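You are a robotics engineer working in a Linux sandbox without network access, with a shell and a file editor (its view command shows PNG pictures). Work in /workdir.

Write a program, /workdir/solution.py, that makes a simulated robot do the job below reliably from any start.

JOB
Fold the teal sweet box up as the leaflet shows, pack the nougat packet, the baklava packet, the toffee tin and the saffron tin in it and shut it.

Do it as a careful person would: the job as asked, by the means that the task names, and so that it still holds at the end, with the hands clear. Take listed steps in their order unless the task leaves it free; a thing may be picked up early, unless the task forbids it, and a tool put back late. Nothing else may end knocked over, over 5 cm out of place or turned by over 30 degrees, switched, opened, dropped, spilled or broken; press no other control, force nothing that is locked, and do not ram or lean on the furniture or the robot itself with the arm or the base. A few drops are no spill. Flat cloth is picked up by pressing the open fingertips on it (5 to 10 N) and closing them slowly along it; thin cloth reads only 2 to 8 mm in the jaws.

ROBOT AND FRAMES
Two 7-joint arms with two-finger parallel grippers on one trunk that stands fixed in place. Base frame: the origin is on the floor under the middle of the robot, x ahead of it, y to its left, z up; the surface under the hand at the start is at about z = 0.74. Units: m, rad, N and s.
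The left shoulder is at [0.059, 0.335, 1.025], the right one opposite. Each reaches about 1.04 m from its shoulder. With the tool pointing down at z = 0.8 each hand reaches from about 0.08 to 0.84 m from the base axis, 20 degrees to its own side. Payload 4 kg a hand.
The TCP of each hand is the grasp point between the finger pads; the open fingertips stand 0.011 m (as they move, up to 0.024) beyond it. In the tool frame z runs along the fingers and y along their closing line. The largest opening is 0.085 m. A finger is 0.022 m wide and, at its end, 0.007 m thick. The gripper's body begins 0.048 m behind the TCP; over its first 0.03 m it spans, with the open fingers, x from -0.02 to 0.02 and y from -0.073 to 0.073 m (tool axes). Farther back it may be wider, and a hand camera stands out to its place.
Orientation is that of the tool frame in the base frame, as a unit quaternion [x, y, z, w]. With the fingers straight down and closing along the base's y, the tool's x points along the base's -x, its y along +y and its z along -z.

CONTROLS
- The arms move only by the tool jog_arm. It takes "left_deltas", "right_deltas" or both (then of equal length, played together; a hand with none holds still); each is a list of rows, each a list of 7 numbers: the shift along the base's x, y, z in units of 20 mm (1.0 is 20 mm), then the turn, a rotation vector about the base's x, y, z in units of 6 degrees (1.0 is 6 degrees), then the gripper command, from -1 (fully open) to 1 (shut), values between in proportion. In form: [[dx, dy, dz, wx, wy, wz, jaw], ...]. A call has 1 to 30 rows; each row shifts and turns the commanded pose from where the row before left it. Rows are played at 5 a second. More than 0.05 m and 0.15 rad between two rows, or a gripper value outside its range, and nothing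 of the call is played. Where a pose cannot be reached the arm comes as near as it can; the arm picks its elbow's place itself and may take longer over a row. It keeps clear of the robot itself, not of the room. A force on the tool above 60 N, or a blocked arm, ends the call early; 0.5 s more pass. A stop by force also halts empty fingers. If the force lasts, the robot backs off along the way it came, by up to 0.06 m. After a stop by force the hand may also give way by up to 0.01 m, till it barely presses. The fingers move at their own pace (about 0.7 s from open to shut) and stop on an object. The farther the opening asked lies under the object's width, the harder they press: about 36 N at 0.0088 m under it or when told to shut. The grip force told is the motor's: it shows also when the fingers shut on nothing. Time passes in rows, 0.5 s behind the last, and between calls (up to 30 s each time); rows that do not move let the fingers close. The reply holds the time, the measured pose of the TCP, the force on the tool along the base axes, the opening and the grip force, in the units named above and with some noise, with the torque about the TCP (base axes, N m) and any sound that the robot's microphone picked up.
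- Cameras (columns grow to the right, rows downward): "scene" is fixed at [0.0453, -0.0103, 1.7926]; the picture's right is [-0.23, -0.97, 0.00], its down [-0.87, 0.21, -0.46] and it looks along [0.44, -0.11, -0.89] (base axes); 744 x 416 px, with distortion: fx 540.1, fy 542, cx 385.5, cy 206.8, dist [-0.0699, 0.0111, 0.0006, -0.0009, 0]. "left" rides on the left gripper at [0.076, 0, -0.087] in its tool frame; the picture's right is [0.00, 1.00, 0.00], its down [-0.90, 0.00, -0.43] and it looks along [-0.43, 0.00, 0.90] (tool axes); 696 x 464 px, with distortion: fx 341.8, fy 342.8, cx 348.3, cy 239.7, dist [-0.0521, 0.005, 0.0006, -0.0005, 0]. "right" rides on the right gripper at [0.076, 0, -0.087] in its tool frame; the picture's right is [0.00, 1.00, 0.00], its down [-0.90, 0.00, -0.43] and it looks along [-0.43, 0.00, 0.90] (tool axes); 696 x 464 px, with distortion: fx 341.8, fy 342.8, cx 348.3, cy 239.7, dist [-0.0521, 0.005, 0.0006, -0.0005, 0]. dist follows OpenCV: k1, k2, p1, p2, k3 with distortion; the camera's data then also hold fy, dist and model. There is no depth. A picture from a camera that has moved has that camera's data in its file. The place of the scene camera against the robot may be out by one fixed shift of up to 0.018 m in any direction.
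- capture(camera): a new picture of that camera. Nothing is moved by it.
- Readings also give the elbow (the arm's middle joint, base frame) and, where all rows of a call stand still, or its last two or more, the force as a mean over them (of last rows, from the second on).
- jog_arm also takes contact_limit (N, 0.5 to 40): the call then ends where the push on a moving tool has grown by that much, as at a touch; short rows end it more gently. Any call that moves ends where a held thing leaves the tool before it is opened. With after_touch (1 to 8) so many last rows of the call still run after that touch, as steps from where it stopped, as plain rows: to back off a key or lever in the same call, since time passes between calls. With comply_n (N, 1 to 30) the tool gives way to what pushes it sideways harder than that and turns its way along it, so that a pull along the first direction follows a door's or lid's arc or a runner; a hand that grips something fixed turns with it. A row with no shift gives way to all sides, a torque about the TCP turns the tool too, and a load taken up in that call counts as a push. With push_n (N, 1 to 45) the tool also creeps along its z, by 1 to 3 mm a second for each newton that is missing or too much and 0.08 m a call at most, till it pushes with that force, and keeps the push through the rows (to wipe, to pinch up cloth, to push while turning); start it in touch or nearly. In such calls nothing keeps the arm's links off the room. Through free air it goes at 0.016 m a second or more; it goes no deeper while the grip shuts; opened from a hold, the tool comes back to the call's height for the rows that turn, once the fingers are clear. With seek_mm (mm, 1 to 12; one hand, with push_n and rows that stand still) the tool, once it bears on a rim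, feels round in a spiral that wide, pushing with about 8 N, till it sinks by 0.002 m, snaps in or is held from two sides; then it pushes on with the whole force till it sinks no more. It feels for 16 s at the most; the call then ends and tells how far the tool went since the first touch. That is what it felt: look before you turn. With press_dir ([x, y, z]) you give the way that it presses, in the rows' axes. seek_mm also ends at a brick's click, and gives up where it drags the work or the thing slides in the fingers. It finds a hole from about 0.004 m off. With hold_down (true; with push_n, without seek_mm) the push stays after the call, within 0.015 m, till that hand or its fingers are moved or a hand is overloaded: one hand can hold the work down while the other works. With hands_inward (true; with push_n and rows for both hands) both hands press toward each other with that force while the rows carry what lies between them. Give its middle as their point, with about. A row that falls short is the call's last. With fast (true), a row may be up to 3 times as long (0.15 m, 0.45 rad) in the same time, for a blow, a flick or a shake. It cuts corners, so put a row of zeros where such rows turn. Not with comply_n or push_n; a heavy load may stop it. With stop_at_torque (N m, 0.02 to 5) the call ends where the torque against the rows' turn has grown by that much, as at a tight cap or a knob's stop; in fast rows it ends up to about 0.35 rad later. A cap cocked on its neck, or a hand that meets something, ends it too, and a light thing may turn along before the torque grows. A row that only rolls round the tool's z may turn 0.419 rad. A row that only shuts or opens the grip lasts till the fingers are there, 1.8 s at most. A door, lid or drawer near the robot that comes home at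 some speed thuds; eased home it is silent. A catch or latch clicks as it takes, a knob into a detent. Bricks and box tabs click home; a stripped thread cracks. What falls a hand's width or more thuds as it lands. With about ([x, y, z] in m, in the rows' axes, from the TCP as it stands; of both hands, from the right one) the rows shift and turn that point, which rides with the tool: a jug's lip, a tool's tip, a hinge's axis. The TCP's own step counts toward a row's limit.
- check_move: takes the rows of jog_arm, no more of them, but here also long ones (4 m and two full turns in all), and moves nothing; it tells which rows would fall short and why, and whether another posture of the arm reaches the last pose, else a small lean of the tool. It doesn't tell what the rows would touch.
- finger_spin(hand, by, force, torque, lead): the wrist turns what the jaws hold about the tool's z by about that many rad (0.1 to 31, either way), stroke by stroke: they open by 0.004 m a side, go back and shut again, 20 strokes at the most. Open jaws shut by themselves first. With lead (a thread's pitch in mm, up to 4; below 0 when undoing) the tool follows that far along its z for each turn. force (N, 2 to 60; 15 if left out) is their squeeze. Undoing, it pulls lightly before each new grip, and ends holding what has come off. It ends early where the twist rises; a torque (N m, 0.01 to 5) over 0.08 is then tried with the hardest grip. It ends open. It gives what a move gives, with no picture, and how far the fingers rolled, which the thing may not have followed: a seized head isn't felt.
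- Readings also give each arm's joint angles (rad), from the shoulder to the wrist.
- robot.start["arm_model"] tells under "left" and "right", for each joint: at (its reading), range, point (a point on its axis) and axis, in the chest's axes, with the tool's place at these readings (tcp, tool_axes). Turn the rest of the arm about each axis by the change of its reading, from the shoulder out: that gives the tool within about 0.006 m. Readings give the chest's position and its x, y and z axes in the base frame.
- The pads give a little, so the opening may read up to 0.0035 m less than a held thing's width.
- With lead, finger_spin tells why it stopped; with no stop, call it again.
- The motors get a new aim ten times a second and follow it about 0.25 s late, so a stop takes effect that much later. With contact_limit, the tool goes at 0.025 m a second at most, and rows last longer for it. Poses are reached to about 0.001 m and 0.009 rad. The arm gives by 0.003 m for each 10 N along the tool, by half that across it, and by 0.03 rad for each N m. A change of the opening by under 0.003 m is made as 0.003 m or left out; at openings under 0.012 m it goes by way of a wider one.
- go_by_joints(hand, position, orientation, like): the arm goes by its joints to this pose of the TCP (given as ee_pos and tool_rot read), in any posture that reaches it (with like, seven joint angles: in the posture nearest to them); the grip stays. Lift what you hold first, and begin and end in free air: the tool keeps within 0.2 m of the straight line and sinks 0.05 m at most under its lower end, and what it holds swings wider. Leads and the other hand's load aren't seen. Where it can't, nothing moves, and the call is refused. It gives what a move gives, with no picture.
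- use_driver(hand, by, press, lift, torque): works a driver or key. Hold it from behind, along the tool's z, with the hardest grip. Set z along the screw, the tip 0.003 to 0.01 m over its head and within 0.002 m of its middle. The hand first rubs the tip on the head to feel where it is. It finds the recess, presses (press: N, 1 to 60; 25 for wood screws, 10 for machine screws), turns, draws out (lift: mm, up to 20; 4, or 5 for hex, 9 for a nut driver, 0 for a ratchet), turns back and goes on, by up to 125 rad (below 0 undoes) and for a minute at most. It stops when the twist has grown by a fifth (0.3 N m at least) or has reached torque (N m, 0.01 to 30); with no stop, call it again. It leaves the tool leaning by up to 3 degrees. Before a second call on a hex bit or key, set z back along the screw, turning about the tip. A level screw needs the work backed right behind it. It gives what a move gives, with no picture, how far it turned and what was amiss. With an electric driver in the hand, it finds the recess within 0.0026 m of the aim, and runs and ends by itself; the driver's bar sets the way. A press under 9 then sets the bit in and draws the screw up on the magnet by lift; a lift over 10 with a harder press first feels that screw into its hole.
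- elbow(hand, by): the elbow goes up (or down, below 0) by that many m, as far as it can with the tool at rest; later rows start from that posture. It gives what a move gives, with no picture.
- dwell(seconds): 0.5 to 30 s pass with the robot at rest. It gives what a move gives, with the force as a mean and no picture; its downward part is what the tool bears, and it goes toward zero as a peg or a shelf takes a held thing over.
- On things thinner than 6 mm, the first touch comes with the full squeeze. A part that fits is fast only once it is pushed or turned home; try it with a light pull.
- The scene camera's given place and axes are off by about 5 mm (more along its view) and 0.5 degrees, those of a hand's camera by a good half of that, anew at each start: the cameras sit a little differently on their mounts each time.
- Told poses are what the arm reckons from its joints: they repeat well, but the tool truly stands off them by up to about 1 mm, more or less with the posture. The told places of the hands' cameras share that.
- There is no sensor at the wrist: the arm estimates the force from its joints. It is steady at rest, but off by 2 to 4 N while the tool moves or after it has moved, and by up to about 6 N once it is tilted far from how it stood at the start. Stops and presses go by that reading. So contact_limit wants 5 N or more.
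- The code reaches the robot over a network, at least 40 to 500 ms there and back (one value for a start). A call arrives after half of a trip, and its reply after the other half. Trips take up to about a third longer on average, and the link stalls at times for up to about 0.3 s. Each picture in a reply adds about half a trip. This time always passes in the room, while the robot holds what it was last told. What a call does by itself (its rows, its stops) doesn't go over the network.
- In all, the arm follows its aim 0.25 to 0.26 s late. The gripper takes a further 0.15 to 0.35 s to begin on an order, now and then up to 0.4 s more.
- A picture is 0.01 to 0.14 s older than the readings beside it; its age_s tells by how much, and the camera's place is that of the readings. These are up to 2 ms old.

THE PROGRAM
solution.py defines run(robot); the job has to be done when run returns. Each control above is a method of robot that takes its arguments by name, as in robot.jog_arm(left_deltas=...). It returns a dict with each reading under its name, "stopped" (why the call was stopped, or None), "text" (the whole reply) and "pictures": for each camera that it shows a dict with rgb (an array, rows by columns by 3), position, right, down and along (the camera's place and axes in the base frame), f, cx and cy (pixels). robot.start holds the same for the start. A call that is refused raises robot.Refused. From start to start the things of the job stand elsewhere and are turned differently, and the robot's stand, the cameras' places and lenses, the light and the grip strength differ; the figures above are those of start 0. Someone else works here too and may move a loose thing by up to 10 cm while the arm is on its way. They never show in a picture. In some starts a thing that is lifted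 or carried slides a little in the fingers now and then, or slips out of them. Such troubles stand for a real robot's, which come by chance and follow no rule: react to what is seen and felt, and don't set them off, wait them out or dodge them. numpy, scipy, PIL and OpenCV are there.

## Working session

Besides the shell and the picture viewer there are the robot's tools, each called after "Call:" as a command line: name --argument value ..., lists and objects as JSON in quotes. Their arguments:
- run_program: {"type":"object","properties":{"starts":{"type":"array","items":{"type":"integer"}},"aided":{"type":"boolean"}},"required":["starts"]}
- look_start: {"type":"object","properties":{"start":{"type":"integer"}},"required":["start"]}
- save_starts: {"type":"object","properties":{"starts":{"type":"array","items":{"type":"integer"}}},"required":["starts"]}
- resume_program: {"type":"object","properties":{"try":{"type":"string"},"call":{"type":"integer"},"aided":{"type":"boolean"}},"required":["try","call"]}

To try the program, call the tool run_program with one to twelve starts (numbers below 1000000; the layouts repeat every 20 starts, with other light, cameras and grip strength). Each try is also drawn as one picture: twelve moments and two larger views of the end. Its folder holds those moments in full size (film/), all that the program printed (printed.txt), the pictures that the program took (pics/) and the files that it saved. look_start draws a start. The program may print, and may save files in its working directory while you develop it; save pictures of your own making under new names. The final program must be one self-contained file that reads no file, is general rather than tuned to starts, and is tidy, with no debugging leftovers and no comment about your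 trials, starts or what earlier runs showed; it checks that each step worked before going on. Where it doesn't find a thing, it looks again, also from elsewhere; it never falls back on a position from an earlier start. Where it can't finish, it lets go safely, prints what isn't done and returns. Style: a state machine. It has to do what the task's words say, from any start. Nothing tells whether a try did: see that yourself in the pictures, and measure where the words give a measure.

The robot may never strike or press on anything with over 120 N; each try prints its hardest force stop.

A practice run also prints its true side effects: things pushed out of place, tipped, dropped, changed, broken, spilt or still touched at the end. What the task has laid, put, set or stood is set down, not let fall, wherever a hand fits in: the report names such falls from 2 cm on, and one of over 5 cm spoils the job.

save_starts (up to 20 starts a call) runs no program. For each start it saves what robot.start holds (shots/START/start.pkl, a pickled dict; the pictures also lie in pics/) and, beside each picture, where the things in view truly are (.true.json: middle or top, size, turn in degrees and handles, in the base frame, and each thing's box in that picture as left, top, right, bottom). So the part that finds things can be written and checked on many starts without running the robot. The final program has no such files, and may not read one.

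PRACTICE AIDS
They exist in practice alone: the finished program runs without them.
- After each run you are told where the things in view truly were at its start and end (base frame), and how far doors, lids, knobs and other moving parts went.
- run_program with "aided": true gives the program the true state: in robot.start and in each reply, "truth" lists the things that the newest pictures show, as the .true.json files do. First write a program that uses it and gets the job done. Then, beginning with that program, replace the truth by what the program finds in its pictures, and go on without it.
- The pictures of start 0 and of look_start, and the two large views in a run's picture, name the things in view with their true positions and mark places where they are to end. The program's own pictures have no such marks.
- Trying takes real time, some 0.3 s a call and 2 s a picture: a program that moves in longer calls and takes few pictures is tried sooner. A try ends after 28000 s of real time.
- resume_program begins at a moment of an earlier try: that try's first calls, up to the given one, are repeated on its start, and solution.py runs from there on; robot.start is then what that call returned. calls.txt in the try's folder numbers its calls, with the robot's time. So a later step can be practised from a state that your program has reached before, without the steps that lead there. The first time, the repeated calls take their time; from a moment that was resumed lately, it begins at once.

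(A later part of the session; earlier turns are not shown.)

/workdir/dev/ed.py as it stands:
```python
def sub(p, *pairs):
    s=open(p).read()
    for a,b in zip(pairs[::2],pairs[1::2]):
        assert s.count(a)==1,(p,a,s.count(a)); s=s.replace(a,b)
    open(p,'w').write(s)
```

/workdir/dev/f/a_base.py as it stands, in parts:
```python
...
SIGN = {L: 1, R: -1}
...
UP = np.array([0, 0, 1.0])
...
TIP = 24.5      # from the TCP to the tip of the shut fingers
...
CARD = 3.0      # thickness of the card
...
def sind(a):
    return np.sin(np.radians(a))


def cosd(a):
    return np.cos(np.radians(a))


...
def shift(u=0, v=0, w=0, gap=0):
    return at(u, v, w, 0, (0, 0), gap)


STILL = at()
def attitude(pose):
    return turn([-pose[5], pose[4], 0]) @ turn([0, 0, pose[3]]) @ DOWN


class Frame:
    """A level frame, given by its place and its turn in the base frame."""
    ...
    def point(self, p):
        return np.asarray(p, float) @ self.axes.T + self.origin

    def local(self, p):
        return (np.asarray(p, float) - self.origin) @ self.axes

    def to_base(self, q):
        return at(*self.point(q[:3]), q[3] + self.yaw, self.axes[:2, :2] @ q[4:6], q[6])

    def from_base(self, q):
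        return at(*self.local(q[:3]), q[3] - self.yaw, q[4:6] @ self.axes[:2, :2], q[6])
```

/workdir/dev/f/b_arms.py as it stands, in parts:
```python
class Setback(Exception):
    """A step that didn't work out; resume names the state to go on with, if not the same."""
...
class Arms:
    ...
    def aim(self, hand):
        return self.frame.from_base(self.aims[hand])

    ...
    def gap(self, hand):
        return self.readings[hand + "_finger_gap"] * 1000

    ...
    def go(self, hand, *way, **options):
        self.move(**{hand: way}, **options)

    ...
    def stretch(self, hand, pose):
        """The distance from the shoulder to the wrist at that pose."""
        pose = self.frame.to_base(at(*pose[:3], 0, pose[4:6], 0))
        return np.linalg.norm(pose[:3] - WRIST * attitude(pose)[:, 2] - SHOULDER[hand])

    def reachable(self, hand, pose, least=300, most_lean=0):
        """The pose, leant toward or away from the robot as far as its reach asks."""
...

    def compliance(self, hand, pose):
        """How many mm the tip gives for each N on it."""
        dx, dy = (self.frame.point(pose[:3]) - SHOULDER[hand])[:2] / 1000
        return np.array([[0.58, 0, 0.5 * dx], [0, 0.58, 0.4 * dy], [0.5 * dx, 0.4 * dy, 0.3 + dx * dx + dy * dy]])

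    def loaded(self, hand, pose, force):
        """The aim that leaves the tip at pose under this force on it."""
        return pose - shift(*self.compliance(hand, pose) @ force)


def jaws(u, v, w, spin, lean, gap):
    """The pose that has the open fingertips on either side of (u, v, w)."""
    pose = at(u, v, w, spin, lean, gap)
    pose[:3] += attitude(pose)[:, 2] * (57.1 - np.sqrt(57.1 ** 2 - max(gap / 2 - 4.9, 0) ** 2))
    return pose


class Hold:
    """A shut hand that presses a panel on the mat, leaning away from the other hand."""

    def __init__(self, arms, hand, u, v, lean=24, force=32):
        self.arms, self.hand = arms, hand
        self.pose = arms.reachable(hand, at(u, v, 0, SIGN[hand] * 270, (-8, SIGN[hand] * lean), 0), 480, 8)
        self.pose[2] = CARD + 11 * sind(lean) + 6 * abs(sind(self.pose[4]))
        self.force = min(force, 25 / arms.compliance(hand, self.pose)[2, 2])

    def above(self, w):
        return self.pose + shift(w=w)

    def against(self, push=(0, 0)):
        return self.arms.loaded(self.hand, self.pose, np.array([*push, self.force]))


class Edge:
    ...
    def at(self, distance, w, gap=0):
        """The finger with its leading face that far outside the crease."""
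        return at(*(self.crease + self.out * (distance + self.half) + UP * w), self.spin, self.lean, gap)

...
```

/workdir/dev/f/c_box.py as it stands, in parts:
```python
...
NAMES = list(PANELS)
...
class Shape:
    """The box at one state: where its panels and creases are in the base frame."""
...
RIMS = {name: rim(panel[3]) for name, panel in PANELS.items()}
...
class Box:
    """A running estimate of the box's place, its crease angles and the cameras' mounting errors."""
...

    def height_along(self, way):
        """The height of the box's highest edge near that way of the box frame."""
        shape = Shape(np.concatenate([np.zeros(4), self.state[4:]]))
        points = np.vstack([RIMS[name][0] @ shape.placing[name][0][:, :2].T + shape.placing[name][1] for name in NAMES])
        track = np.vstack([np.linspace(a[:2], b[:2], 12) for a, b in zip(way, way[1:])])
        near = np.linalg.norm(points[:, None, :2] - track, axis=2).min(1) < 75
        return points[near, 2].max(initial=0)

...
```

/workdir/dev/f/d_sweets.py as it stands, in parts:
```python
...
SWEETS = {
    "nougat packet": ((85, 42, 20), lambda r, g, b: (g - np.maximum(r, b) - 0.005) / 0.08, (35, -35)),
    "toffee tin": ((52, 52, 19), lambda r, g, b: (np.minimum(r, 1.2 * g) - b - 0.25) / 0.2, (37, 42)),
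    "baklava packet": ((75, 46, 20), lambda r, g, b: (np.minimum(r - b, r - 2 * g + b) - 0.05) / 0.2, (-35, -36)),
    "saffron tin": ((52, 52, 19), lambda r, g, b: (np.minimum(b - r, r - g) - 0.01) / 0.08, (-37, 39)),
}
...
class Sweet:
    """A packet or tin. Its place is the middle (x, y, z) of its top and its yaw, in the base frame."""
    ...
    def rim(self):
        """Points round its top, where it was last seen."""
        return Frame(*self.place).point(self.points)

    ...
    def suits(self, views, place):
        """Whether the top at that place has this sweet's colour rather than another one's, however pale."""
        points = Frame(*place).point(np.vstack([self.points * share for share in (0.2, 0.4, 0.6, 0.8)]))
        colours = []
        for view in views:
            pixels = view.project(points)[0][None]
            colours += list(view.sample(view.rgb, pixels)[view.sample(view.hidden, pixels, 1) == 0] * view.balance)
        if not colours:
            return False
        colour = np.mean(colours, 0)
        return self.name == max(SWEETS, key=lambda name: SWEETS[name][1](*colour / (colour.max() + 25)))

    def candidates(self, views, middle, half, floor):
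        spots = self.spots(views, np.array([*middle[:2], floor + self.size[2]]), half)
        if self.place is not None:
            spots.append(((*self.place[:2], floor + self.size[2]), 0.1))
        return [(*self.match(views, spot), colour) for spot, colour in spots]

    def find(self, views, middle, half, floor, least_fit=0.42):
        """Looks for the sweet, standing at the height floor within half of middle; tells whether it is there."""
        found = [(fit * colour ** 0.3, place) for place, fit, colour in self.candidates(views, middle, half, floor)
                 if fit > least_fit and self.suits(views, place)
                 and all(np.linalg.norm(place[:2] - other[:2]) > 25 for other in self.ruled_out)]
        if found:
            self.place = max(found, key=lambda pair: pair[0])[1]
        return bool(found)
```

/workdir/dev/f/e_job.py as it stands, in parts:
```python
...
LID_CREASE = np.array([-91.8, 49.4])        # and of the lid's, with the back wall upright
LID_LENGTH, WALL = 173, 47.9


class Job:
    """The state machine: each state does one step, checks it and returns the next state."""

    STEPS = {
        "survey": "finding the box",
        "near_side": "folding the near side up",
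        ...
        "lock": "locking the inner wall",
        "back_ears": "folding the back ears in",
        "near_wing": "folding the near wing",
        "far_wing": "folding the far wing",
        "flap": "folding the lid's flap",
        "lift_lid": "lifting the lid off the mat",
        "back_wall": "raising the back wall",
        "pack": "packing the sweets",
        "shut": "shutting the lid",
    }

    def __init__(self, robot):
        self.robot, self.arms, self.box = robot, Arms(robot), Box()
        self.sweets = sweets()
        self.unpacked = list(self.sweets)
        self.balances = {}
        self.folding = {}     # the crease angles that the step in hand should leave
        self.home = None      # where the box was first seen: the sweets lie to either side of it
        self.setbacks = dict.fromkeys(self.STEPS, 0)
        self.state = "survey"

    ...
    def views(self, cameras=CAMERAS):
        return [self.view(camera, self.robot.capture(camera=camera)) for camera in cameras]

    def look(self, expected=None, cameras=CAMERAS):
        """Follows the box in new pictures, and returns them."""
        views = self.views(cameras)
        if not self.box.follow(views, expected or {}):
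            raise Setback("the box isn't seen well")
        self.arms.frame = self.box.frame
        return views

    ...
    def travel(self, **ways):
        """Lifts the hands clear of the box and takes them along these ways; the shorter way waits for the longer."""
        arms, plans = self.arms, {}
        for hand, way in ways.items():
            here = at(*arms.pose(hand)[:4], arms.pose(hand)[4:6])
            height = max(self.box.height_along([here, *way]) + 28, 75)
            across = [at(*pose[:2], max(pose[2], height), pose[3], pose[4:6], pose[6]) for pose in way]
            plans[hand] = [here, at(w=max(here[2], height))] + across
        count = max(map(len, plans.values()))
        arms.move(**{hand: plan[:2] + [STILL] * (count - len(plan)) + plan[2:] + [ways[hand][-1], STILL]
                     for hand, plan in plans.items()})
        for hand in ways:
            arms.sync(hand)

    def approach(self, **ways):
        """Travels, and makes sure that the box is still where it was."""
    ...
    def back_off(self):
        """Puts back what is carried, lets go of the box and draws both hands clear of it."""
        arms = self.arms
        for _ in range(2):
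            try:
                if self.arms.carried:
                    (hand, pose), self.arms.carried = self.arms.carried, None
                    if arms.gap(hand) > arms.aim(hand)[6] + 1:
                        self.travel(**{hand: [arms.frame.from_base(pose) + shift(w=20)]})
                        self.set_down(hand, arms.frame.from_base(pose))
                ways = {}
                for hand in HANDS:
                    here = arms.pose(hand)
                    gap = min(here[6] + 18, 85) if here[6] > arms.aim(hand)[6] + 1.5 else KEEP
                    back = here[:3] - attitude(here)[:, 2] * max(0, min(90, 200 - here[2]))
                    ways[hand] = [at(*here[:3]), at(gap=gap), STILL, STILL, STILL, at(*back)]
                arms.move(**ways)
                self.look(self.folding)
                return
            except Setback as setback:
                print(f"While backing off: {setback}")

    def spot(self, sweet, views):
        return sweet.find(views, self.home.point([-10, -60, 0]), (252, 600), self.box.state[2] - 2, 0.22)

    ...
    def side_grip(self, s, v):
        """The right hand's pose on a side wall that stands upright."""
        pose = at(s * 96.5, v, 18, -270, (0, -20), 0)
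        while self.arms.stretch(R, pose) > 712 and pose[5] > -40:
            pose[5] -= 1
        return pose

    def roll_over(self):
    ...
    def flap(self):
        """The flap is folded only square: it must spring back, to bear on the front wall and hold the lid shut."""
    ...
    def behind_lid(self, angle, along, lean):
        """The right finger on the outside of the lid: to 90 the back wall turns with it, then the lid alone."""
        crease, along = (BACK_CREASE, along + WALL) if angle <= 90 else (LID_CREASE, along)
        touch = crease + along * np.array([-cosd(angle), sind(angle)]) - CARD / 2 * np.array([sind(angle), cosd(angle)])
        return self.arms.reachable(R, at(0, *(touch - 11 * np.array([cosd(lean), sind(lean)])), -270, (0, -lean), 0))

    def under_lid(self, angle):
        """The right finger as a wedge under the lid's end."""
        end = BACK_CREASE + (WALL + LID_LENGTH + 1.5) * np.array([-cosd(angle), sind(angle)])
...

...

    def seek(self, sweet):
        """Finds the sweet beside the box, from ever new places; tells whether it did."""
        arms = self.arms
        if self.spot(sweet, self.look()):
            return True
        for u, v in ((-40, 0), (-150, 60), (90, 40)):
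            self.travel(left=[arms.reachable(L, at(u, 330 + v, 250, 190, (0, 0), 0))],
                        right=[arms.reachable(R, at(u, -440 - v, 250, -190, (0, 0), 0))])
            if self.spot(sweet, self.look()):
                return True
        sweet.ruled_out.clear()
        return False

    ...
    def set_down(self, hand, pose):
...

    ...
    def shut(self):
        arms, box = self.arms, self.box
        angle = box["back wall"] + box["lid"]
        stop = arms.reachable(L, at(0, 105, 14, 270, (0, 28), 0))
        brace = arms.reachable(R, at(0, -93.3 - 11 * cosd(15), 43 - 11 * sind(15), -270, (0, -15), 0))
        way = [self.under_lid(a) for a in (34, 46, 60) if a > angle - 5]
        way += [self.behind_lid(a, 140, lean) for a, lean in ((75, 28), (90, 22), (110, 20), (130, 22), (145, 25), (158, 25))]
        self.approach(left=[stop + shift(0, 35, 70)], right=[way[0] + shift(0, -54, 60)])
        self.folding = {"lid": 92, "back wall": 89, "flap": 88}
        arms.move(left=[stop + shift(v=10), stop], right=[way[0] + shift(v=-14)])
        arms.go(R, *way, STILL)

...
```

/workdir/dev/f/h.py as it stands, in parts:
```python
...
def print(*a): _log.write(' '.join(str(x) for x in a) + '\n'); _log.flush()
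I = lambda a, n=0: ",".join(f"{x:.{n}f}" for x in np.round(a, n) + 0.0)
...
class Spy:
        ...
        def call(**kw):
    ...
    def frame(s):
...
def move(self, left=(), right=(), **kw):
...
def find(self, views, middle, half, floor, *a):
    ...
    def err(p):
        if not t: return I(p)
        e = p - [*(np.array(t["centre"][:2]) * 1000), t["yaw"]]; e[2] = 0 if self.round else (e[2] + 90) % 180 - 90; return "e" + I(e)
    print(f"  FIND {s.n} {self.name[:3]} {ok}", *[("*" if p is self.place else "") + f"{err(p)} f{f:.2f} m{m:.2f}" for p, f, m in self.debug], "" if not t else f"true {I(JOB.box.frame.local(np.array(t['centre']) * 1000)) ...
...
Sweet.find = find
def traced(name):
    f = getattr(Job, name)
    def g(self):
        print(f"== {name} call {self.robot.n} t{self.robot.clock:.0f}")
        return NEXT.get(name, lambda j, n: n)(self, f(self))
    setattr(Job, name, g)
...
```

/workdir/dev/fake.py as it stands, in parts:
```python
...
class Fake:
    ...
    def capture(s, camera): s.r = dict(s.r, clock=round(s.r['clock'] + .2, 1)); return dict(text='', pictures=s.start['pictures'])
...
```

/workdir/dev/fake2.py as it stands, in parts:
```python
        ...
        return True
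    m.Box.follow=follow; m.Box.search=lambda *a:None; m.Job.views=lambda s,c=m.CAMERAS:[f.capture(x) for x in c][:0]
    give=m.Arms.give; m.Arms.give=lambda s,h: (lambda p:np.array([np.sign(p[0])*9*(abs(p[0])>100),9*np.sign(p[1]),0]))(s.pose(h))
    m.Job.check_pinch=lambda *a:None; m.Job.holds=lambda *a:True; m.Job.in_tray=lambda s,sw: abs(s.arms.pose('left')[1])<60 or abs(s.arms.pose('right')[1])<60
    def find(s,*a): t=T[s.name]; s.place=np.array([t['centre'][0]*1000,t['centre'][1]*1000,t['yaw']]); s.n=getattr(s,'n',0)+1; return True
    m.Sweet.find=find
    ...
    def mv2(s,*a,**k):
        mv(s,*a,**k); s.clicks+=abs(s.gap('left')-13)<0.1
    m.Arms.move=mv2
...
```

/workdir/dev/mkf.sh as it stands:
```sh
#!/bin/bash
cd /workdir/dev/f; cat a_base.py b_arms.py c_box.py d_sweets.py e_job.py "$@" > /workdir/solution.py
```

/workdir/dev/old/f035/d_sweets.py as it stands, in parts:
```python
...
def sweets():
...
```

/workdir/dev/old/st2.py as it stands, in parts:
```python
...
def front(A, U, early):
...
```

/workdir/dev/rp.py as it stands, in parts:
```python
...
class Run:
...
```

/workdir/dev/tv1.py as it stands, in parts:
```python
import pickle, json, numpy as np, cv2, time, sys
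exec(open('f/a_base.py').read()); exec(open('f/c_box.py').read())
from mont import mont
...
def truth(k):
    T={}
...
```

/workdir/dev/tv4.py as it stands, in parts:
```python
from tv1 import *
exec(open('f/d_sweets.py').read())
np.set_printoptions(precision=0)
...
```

```bash
cd /workdir/dev; cat > q.py <<'E'
from ed import sub
sub('f/d_sweets.py','''        """Whether the top at that place has this sweet's colour rather than another one's, however pale."""''','''        """Whether the top at that place has, however pale, this sweet's colour and not that of its like in shape."""''')
sub('f/d_sweets.py','''        return self.name == max(SWEETS, key=lambda name: SWEETS[name][1](*colour / (colour.max() + 25)))
''','''        alike = [tint for size, tint, _ in SWEETS.values() if (size[0] == size[1]) == self.round]
        return self.tint is max(alike, key=lambda tint: tint(*colour / (colour.max() + 25)))
''')
sub('f/d_sweets.py','''    def find(self, views, middle, half, floor, least_fit=0.42):
        """Looks for the sweet, standing at the height floor within half of middle; tells whether it is there."""
        found = [(fit * colour ** 0.3, place) for place, fit, colour in self.candidates(views, middle, half, floor)
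                 if fit > least_fit and self.suits(views, place)
                 and all(np.linalg.norm(place[:2] - other[:2]) > 25 for other in self.ruled_out)]
        if found:
            self.place = max(found, key=lambda pair: pair[0])[1]
        return bool(found)
''','''    def find(self, views, middle, half, floor):
        """Looks for the sweet, standing at the height floor within half of middle; tells whether it is there."""
        found = [(fit * colour ** 0.3, place) for place, fit, colour in self.candidates(views, middle, half, floor)
                 if self.suits(views, place) and all(np.linalg.norm((place - other)[:2]) > 25 for other in self.ruled_out)]
        score, place = max(found, key=lambda pair: pair[0], default=(0, None))
        if score > 0.21:
            self.place = place
        return score > 0.21
''')
sub('f/b_arms.py','''    def compliance(self''','''    def leant_aside(self, hand, pose, most_lean):
        """The pose, leant toward the hand's own side as far as its reach asks."""
        pose = pose.copy()
        while self.stretch(hand, pose) > 712 and SIGN[hand] * pose[5] < most_lean:
            pose[5] += SIGN[hand]
        return pose

    def compliance(self''')
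sub('f/b_arms.py','''class Hold:''','''def standing(u, v, floor, spin, lean, gap):
    """The jaws about (u, v), with their lowest corner just off the floor."""
    x, y, _ = np.abs(attitude(at(spin=spin, lean=lean))[2])
    return jaws(u, v, floor + 2.5 + 11 * x + (gap / 2 + 7) * y, spin, lean, gap)


def room(pose, points):
    """How near the fingers, the body or the camera of a hand that comes down to that pose get to the points."""
    x, y, z = ((points - pose[:3]) @ attitude(pose)).T
    parts = ((0, 11, pose[6] / 2 + 5, 5, 0), (0, 25, 0, 73, 60), (60, 55, 0, 40, 75))
    gaps = [(abs(x - mid_x) - half_x, abs(abs(y) - mid_y) - half_y, z + back) for mid_x, half_x, mid_y, half_y, back in parts]
    return np.linalg.norm(np.maximum(gaps, 0), axis=1).min()


class Hold:''')
sub('f/c_box.py','''    def height_along(self, way):
        """The height of the box's highest edge near that way of the box frame."""
        shape = Shape(np.concatenate([np.zeros(4), self.state[4:]]))
        points = np.vstack([RIMS[name][0] @ shape.placing[name][0][:, :2].T + shape.placing[name][1] for name in NAMES])
''','''    def rims(self):
        """Points along the edges of all panels, in the box frame."""
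        shape = Shape(np.concatenate([np.zeros(4), self.state[4:]]))
        return np.vstack([RIMS[name][0] @ shape.placing[name][0][:, :2].T + shape.placing[name][1] for name in NAMES])

    def height_along(self, way):
        """The height of the box's highest edge near that way of the box frame."""
        points = self.rims()
''')
J='f/e_job.py'
sub(J,'''        "shut": "shutting the lid",
''','''        "tuck": "closing the lid and tucking its flap in",
        "press_home": "pressing the lid home",
''')
sub(J,"self.sweets = sweets()","self.sweets = [Sweet(name) for name in SWEETS]")
sub(J,'''            across = [at(*pose[:2], max(pose[2], height), pose[3], pose[4:6], pose[6]) for pose in way]
            plans[hand] = [here, at(w=max(here[2], height))] + across
''','''            across = [at(*pose[:2], max(pose[2], height), pose[3], pose[4:6], pose[6]) for pose in (here, *way)]
            plans[hand] = [here] + [arms.reachable(hand, pose, 0) for pose in across]
''')
sub(J,'''                    if arms.gap(hand) > arms.aim(hand)[6] + 1:
                        self.travel(**{hand: [arms.frame.from_base(pose) + shift(w=20)]})
                        self.set_down(hand, arms.frame.from_base(pose))
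''','''                    if self.holds(hand):
                        self.travel(**{hand: [arms.frame.from_base(pose) + shift(w=45)]})
                        self.feel_down(hand, arms.frame.from_base(pose))
                        self.let_go(hand)
''')
sub(J,"(252, 600), self.box.state[2] - 2, 0.22)","(252, 600), self.box.state[2] - 2)")
sub(J,'''        pose = at(s * 96.5, v, 18, -270, (0, -20), 0)
        while self.arms.stretch(R, pose) > 712 and pose[5] > -40:
            pose[5] -= 1
        return pose
''','''        return self.arms.leant_aside(R, at(s * 96.5, v, 18, -270, (0, -20), 0), 40)
''')
s=open(J).read(); s=s[:s.index('    def seek(self')]+'''    # Packing

    def lookout(self, hand, u, v):
        return self.arms.reachable(hand, at(u, v, 250, SIGN[hand] * 190, (0, 0), 0))

    def seek(self, sweet):
        """Finds the sweet, looking from ever new places."""
        for left, right in LOOKOUTS:
            self.travel(left=[self.lookout(L, *left)], right=[self.lookout(R, *right)])
            if self.spot(sweet, self.look()):
                return
        sweet.ruled_out.clear()
        raise Setback(f"the {sweet.name} isn't seen")

    def in_tray(self, sweet):
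        return np.all(np.abs(self.box.frame.local(sweet.rim())[:, :2]) < (100, 95))

    def grasp_pose(self, hand, sweet, spin):
        """The open jaws round the sweet: as near to that spin as leaves the hand room. Also gives the room."""
        arms, (u, v, _) = self.arms, self.arms.frame.local(sweet.place[:3])
        others = [arms.frame.local(other.rim()) for other in self.sweets if other is not sweet and other.place is not None]
        obstacles = np.vstack([self.box.rims(), *others])
        across = SIGN[hand] * (sweet.place[3] - arms.frame.yaw) % 180
        spins = range(0, 301, 30) if sweet.round else [a for a in (across - 180, across, across + 180) if -20 <= a <= 320]
        options = []
        for option in SIGN[hand] * np.array(spins):
            lean = arms.reachable(hand, at(u, v, 0, option, (0, 0)), 260, 15)[4:6]
            pose = standing(u, v, CARD * self.in_tray(sweet), option, lean, sweet.size[1])
            for opening in (28, 12):
                clear = min(room(pose + shift(gap=opening), obstacles), 8)
                merit = clear + opening / 10 - abs(option - spin) / 100 - 30 * abs(attitude(pose)[2, 1])
                options.append((merit, pose + shift(gap=opening), clear))
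        return max(options, key=lambda option: option[0])[1:]

    def feel_down(self, hand, pose):
        """Lowers the hand to the pose, or till it meets something; tells how far it stays above the pose."""
        self.arms.go(hand, pose, contact_limit=7)
        return self.arms.pose(hand)[2] - pose[2]

    def holds(self, hand):
        return self.arms.readings[hand + "_gripper_force"] > 2

    def let_go(self, hand):
        arms = self.arms
        arms.carried = None
        arms.go(hand, at(gap=arms.aim(hand)[6] + 12), STILL, STILL, STILL, at(w=110))

    def close_in(self, hand, sweet):
        """Brings the open jaws over the sweet by ever closer looks; gives the pose that has them round it."""
        grasp, _ = self.grasp_pose(hand, sweet, SIGN[hand] * 250)
        for height in (100, 55, 55, 55):
            self.travel(**{hand: [grasp + shift(w=height)]})
            before, spin = sweet.place, grasp[3]
            if not sweet.find(self.views([hand]), before, 132, self.box.state[2] + (CARD if self.in_tray(sweet) else -2)):
                sweet.ruled_out.append(before)
                raise Setback(f"the {sweet.name} isn't where it was seen")
            grasp, clear = self.grasp_pose(hand, sweet, spin)
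            if height < 100 and np.linalg.norm((sweet.place - before)[:2]) < 10 and abs(grasp[3] - spin) < 15:
                if not clear:
                    raise Setback(f"the fingers have no room round the {sweet.name}")
                return grasp
        raise Setback(f"the {sweet.name} keeps moving")

    def pick_up(self, hand, sweet):
        arms, width = self.arms, sweet.size[1]
        grasp = self.close_in(hand, sweet)
        arms.go(hand, grasp + shift(w=30 + 25 * self.in_tray(sweet)), STILL)
        above = self.feel_down(hand, grasp)
        if above > 25:
            raise Setback(f"something is in the way to the {sweet.name}")
        grasp += shift(w=max(above + 2, 0) * (above > 2))
        grasp[6] = width - 3.5
        arms.go(hand, grasp + shift(gap=11), grasp, STILL, STILL)
        arms.carried = hand, arms.frame.to_base(grasp)
        arms.go(hand, grasp + shift(w=30), STILL)
        if not self.holds(hand):
            raise Setback(f"the fingers didn't get the {sweet.name}")

    def put_in(self, hand, sweet):
        arms, spin = self.arms, SIGN[hand] * 270
        u, v = arms.pose(hand)[:2]
        if v < -330 or (v < -150 and u < -100):
            # The way round the raised lid is far lower than that over it.
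            lane = [(v if v > -330 else min(v, -385), 110), (max(v, -200), 110), (sweet.slot[1], 80)]
            arms.go(hand, at(w=110), *[arms.reachable(hand, at(-152, *point, spin, (0, 0)), 260, 15) for point in lane])
        for _ in range(3):
            lean = arms.reachable(hand, arms.leant_aside(hand, at(*sweet.slot, 110, spin, (0, 0)), 20))[4:6]
            place = standing(*sweet.slot, CARD, spin, lean, arms.aim(hand)[6])
            self.travel(**{hand: [place + shift(w=72)]})
            if not self.holds(hand):
                raise Setback(f"the {sweet.name} slipped out")
            before = arms.frame
            _, view = self.look(cameras=("scene", hand))
            if np.linalg.norm(arms.frame.origin - before.origin) > 12:
                continue
            top = before.point([*sweet.slot, CARD + 70 + sweet.size[2]])
            seen, fit = sweet.match([view], top, [before.yaw + 90])
            place -= shift(v=(before.local(seen[:3])[1] - sweet.slot[1]) * (fit > 0.35))
            arms.go(hand, place + shift(w=66), STILL)
            if self.feel_down(hand, place - shift(w=1.5)) < 18:
                self.let_go(hand)
                sweet.place = np.array([*arms.frame.point([*sweet.slot, CARD + sweet.size[2]]), arms.frame.yaw + 90])
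                return
        raise Setback(f"the {sweet.name} doesn't go into its place")

    def pack(self):
        arms, sweet = self.arms, self.unpacked[0]
        self.seek(sweet)
        there = at(*arms.frame.local(sweet.place[:3]), 0, (0, 0))
        hand, other = sorted(HANDS, key=lambda hand: arms.stretch(hand, there))
        if abs(arms.pose(other)[1]) < 310:
            self.travel(**{other: [self.lookout(other, *LOOKOUTS[0][HANDS.index(other)])]})
        self.pick_up(hand, sweet)
        self.put_in(hand, sweet)
        sweet.ruled_out.clear()
        if not (sweet.find(self.views([hand]), arms.frame.origin, 92, arms.frame.origin[2] + CARD) and self.in_tray(sweet)):
            raise Setback(f"the {sweet.name} isn't seen in the box")
        self.unpacked.remove(sweet)
        return "pack" if self.unpacked else "tuck"

    # Shutting

    @staticmethod
    def on_flap(lid, flap):
        """A point (v, w) on the outside of the flap, at those angles of the lid and the flap."""
        return LID_CREASE + LID_LENGTH * heading(lid) + 25 * heading(lid + flap) + CARD / 2 * heading(lid + flap - 90)

    def astride(self, lid, outer, gap=50):
        """The left jaws astride the lid's end: one fingertip at outer (v, w), the other on the lid at that angle."""
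        below = CARD / 2 - (outer - LID_CREASE) @ heading(lid - 90)
        lean = np.degrees(np.arcsin(below / gap)) + lid - 90
        return self.arms.reachable(L, jaws(0, *(outer + gap / 2 * heading(lean - 90)), 180, (0, lean), gap))

    def lid_way(self):
        """The right finger's way that pushes the lid over, till its wings hold the back wall upright."""
        wall, lid = self.box["back wall"], self.box["lid"]
        if lid < 22:
            way = [self.under_lid(a) for a in (34, 46, 60) if a > wall + lid - 14]
            pushes = (75, 140, 28), (90, 140, 22), (110, 140, 20), (130, 140, 22), (145, 115, 25)
        else:
            # Once the lid's crease is soft, the wings would jam on the ears unless the wall comes up first.
            way = [self.behind_lid(max(wall - 15, 30), -12, 28)]
            pushes = (80, -10, 23), (90, -6, 20), (90, -4, 20), (140, 6, 25), (150, 18, 25), (158, 40, 25)
        return way + [self.behind_lid(*push) for push in (*pushes, (158, 80, 25))]

    def tuck(self):
        """The left jaws steer the lid's end and bend its flap in, while the right finger backs the wall."""
        arms, box, way = self.arms, self.box, self.lid_way()
        stop, brace = arms.reachable(L, at(0, 105, 14, 180, (0, 28), 0)), self.behind_lid(90, -6, 15)
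        self.approach(left=[stop + shift(0, 35, 70)], right=[way[0] + shift(0, -54, 60)])
        self.folding = {"lid": 86, "back wall": 89, "flap": 90}
        arms.move(left=[stop + shift(v=10), stop], right=[way[0] + shift(v=-14)])
        arms.go(R, *way, STILL)
        first = self.astride(69, self.on_flap(69, 50))
        arms.go(L, stop + shift(v=14), stop + shift(0, 50, 60), at(v=160, w=135), first + shift(w=30), STILL, first, STILL)
        arms.go(R, way[-1] + shift(0, -14, 20), brace + shift(0, -20, 45), brace + shift(v=-10), STILL, brace, STILL)

        def squeeze(steps, closer=0):
            poses = [(self.astride(lid, self.on_flap(lid, flap)), np.array([0, push, 0])) for lid, flap, push in steps]
            arms.move(left=[arms.loaded(L, pose, force) - shift(v=closer / 2) for pose, force in poses] + [STILL],
                      right=[arms.loaded(R, brace, -force) + shift(v=closer / 2) for _, force in poses], step=6)
            return (arms.pose(L) - poses[-1][0] - arms.pose(R) + brace)[1]
        slack = squeeze([(69.5, 62, 1.5), (70, 76, 3), (71, 90, 4), (72, 102, 4.5)])
        squeeze([(74, 105, 4.5), (76.5, 106, 4.5), (79, 102, 4.5)], np.clip(slack, -4, 4))
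        arms.move(left=[self.astride(82, np.array([90, 57.5])), self.astride(85.5, np.array([94, 59])), STILL],
                  right=[brace], step=6)
        self.stand_back()
        if box["back wall"] < 78 or box["back wall"] + box["lid"] < 166:
            raise Setback("the lid sprang open")
        return "press_home"

    def stand_back(self):
        arms = self.arms
        arms.move(left=[at(w=100), self.lookout(L, 40, 220) - shift(w=60)],
                  right=[arms.aim(R) - shift(v=15), self.lookout(R, 40, -260) - shift(w=60)])
        arms.call(self.robot.dwell, seconds=1.5)
        self.look(self.folding)

    def press_home(self):
        arms, box = self.arms, self.box
        home = arms.reachable(L, at(0, 50, 46.5, 180, (0, 0), 0))
        self.approach(left=[home + shift(w=50)])
        self.folding = {"lid": 91, "back wall": 89, "flap": 88}
        arms.go(L, home, STILL, contact_limit=14)
        short = arms.pose(L)[2] - home[2]
        self.stand_back()
        if box["back wall"] < 78 or box["back wall"] + box["lid"] < 168:
            raise Setback("the lid didn't stay shut", "tuck")
        if short > 7:
            raise Setback("the lid doesn't go all the way down")
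        return None


def run(robot):
    Job(robot).run()
'''
open(J,'w').write(s)
sub(J,'''LID_LENGTH, WALL = 173, 47.9
''','''LID_LENGTH, WALL = 173, 47.9
LOOKOUTS = (((50, 330), (50, -440)), ((-90, 390), (-90, -500)), ((0, 20), (-150, -300)), ((130, 390), (130, -500)))


def heading(angle):
    """The way (v, w) at that angle from the upright, toward the box's front."""
    return np.array([sind(angle), cosd(angle)])
''')
H='f/h.py'
sub(H,'''        e = p - [*(np.array(t["centre"][:2]) * 1000), t["yaw"]];''','''        e = p[[0, 1, 3]] - [*(np.array(t["centre"][:2]) * 1000), t["yaw"]];''')
sub(H,'''def traced(name):''','''_match = Sweet.match
def match(self, views, spot, *a):
    p, f = _match(self, views, spot, *a); t = JOB.robot.truth.get(self.name)
    if a: print(f"  HELD {self.name[:3]} seen {I(p[:3] - spot, 1)} f{f:.2f}", "" if not t else f"true {I(np.array(t['centre']) * 1000 + self.size[2] / 2 * UP - spot, 1)} t{t.get('tilt')}")
    return p, f
Sweet.match = match
def traced(name):''')
F='fake2.py'
sub(F,"s.place=np.array([t['centre'][0]*1000,t['centre'][1]*1000,t['yaw']]); s.n","s.place=s.place if np.size(a[2])==1 and a[2]<100 else np.array([t['centre'][0]*1000,t['centre'][1]*1000,764,t['yaw']]); s.n")
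sub(F,"m.Job.views=lambda s,c=m.CAMERAS:[f.capture(x) for x in c][:0]","m.Job.views=lambda s,c=m.CAMERAS:[f.capture(x) and None for x in c]; m.Box.grey_balance=lambda *a:None; m.Sweet.match=lambda s,v,spot,*a:(np.array([*spot,0]),0.5)")
sub(F,"; m.Job.in_tray=lambda s,sw: abs(s.arms.pose('left')[1])<60 or abs(s.arms.pose('right')[1])<60","")
E
python3 q.py && ./mkf.sh && python3 fake2.py 0 1 2 3 4 5 6 7 8 9 10 11 12 13 14 15 16 17 18 19 2>&1 | tail -50; cat fake.py | head -50
```

```text
== pack call 118 t288
== shut call 129 t310
The box is folded, packed and shut.

The box is folded, packed and shut.
18 ok 350.9 138
== survey call 0 t0
== near_side call 4 t8
== far_side call 8 t22
== front_ears call 12 t37
== inner_wall call 18 t58
== front_wall call 25 t75
== roll_over call 29 t84
== lock call 42 t105
== back_ears call 53 t124
== near_wing call 63 t148
== far_wing call 67 t164
== flap call 71 t180
== lift_lid call 76 t198
== back_wall call 82 t212
== pack call 85 t222
== pack call 96 t245
== pack call 107 t266
== pack call 118 t288
== shut call 129 t310
The box is folded, packed and shut.

The box is folded, packed and shut.
19 ok 349.5 138
== survey call 0 t0
== near_side call 4 t8
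== far_side call 8 t22
== front_ears call 12 t37
== inner_wall call 18 t58
== front_wall call 25 t75
== roll_over call 29 t84
== lock call 42 t105
== back_ears call 53 t124
== near_wing call 63 t148
== far_wing call 67 t164
== flap call 71 t180
== lift_lid call 76 t198
== back_wall call 82 t212
== pack call 85 t222
== pack call 96 t245
== pack call 107 t266
== pack call 118 t288
== shut call 129 t310
The box is folded, packed and shut.

"""Dry run of solution.py on a contact-free stand-in: checks row limits, counts time."""
import sys, pickle, json, numpy as np, os, importlib.util
from scipy.spatial.transform import Rotation as Rot
class Fake:
    class Refused(Exception): pass
    def __init__(s, k):
        s.start = pickle.load(open(f'/workdir/shots/{k}/start.pkl', 'rb'))
        tr = {}
        for c in ('scene', 'left', 'right'):
            j = json.load(open(f'/workdir/shots/{k}/pics/000_{c}.true.json'))
            for t in (j if isinstance(j, list) else j.get('things', j.get('truth'))): tr[t['name']] = t
        s.start['truth'] = list(tr.values())
        s.r = dict(s.start); s.r['clock'] = 0.0; s.r['text'] = ''; s.calls = 0
    def jog_arm(s, left_deltas=None, right_deltas=None, **kw):
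        r = dict(s.r); n = 0; s.calls += 1
        for h, rows in (('left', left_deltas), ('right', right_deltas)):
            if rows is None: continue
            n = len(rows); assert 1 <= n <= 30
            p = np.array(r[h + '_ee_pos']); q = Rot.from_quat(r[h + '_tool_rot'])
            for w in rows:
                w = np.array(w); assert np.isfinite(w).all(), w
                m = 3 if kw.get('fast') else 1
                m = 2.79 if m == 1 and np.linalg.norm(w[:3]) < 0.01 else m
                assert np.linalg.norm(w[:3]) * .02 <= .05 * m and np.radians(np.linalg.norm(w[3:6]) * 6) <= .15 * m and abs(w[6]) <= 1, w
                p = p + w[:3] * .02; q = Rot.from_rotvec(np.radians(w[3:6] * 6)) * q
            r[h + '_ee_pos'] = list(p); r[h + '_tool_rot'] = list(q.as_quat()); r[h + '_finger_gap'] = (1 - w[6]) * .0425
        r['clock'] = round(r['clock'] + n * .2 + .65, 1); r['stopped'] = None; s.r = r
        return r
    def go_by_joints(s, hand, position, orientation, like=None):
        s.r = dict(s.r, clock=s.r['clock'] + 4, stopped=None); s.r[hand + '_ee_pos'] = position; s.r[hand + '_tool_rot'] = orientation; return s.r
    def dwell(s, seconds): s.r = dict(s.r, clock=s.r['clock'] + seconds); return s.r
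    def elbow(s, hand, by): return s.r
    def capture(s, camera): s.r = dict(s.r, clock=round(s.r['clock'] + .2, 1)); return dict(text='', pictures=s.start['pictures'])
os.chdir('/workdir/tmp')
for k in sys.argv[1:]:
    sp = importlib.util.spec_from_file_location('sol', '/workdir/solution.py'); m = importlib.util.module_from_spec(sp); sp.loader.exec_module(m)
    f = Fake(int(k)); m.run(f); print(k, 'ok', f.r['clock'], f.calls)
```

```bash
cd /workdir/dev; cat > q.py <<'E'
from ed import sub
J='f/e_job.py'
sub(J,"at(0, 105, 14, 180, (0, 28), 0)","at(0, 105, 14, 270, (0, 28), 0)")
sub(J,"(158, 80, 25))]","(158, 70, 28))]")
sub(J,'''        grasp += shift(w=max(above + 2, 0) * (above > 2))
''','''        if above > 2:
            grasp[2] += above + 2
''')
F='fake2.py'
sub(F,"        mv(s,*a,**k); s.clicks","        mv(s,*a,**k); [ST.append((round(s.stretch(h,s.aim(h))),h[0],sys._getframe(2).f_code.co_name,round(s.aim(h)[3]))) for h in m.HANDS]; s.clicks")
sub(F,"    m.run(f); print(k, 'ok', f.r['clock'], f.calls)","    ST=[]; m.run(f); print(k, 'ok', f.r['clock'], f.calls, min(ST), max(ST))")
E
python3 q.py; rm -f /workdir/tmp/log.txt; ./mkf.sh && python3 fake2.py 0 1 2 3 4 5 6 7 8 9 10 11 12 13 14 15 16 17 18 19 2>&1 | grep -v "^The box is folded"
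cat > q.py <<'E'
from rp import *
for d in ('035_start49','035_start45','035_start46','035_start43','035_start53'):
    r=Run(d); out=[]
    for e in r.ev:
        if e[0]=='follow' and len(e[2])==2:
            n=e[1]; st=e[3]; v=r.views(n,e[2][1:],st)[0]; rd=v.readings; h=v.name; f=Frame(*st[:4])
            g=rd[h+'_finger_gap']*1000; name={L:('nougat packet','toffee tin'),R:('baklava packet','saffron tin')}[h][g>49]
            t=[t for t in rd['truth'] if t['name']==name]
            if not t: continue
            s=Sweet(name); tp=np.array(t[0]['centre'])*1000+s.size[2]/2*UP
            tip=np.array(rd[h+'_ee_pos'])*1000-TIP*UP
            t0=time.process_time(); p,fit=s.match([v],tip+(s.size[2]-4.5+3)*UP,[f.yaw+90])
            out.append(f'{name[:3]} true{(tp-tip).round(1)} err{(p[:3]-tp).round(1)} f{fit:.2f}')
    print(d[-2:],*out[:4],sep=' | ')
E
python3 q.py
```

```text
0 ok 353.0 138 (291, 'r', 'land2', -180) (690, 'l', 'approach', 180)
1 ok 353.3 138 (395, 'l', 'front_ears', 180) (730, 'l', 'run', 180)
2 ok 351.0 138 (314, 'l', 'front_ears', 180) (664, 'l', 'approach', 180)
3 ok 350.9 138 (285, 'r', 'land2', -180) (630, 'l', 'approach', 180)
4 ok 352.3 138 (277, 'r', 'land2', -180) (614, 'l', 'approach', 180)
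5 ok 353.5 138 (409, 'l', 'front_ears', 180) (727, 'r', 'pinch', -270)
6 ok 354.0 138 (260, 'r', 'feel_down', -240) (652, 'r', 'let_go', -270)
7 ok 352.3 138 (413, 'l', 'front_ears', 180) (729, 'l', 'run', 180)
8 ok 350.9 138 (348, 'l', 'front_ears', 180) (724, 'l', 'front_ears', 180)
9 ok 354.9 138 (312, 'l', 'front_ears', 180) (709, 'r', 'let_go', -270)
10 ok 351.5 138 (339, 'l', 'front_ears', 180) (721, 'l', 'approach', 180)
11 ok 353.0 138 (329, 'l', 'front_ears', 180) (722, 'l', 'approach', 180)
12 ok 351.0 138 (379, 'l', 'front_ears', 180) (732, 'l', 'run', 180)
13 ok 352.0 138 (382, 'l', 'front_ears', 180) (726, 'r', 'pinch', -270)
14 ok 351.9 138 (351, 'l', 'front_ears', 180) (722, 'l', 'front_ears', 180)
15 ok 351.9 138 (313, 'l', 'front_ears', 180) (687, 'l', 'front_ears', 180)
16 ok 352.9 138 (359, 'l', 'front_ears', 180) (723, 'l', 'front_ears', 180)
17 ok 354.5 138 (298, 'r', 'land2', -180) (684, 'l', 'approach', 180)
18 ok 353.3 138 (295, 'r', 'feel_down', -304) (669, 'r', 'let_go', -270)
19 ok 352.0 138 (333, 'l', 'front_ears', 180) (722, 'l', 'approach', 180)
49 | nou true[ 0.7  0.5 19.5] err[ 0.  -0.5 -1. ] f0.39 | tof true[ 0.8  0.  19.8] err[-0.   0.  -0.3] f0.47 | bak true[-0.2 -0.3 19.9] err[-0.6 -2.   0.6] f0.38 | saf true[-1.   4.  16.4] err[ 0.2 -1.8  3.1] f0.37
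45 | nou true[-0.1 -2.5 16.1] err[0.9 0.2 0.4] f0.37 | tof true[ 0.4  1.  20.4] err[-1.1 -1.  -2.9] f0.51 | bak true[ 0.   1.7 16.6] err[0.  0.5 3.9] f0.34
46 | nou true[ 0.3 -3.7 15.2] err[-1.8  1.5  1.3] f0.34 | nou true[-0.1 -6.2 22.2] err[ 0.8  0.2 -3.7] f0.30
43 | nou true[ 0.   0.  18.5] err[ 0.8  0.8 -2. ] f0.37 | tof true[ 0.3  0.  21.6] err[-0.3 -0.8 -6.1] f0.53 | bak true[-1.   2.5 13.3] err[ 0.2 -1.   3.2] f0.35 | saf true[-1.3 -1.8 19.5] err[ 0.6 -0.4  0. ] f0.47
53 | nou true[ 0.8  1.8 16.4] err[-0.   0.5  0.1] f0.44 | tof true[ 0.   0.5 19.9] err[ 0.8 -1.2 -4.4] f0.49 | bak true[ 0.3  1.5 19.9] err[-1.   2.2 -3.4] f0.37
```

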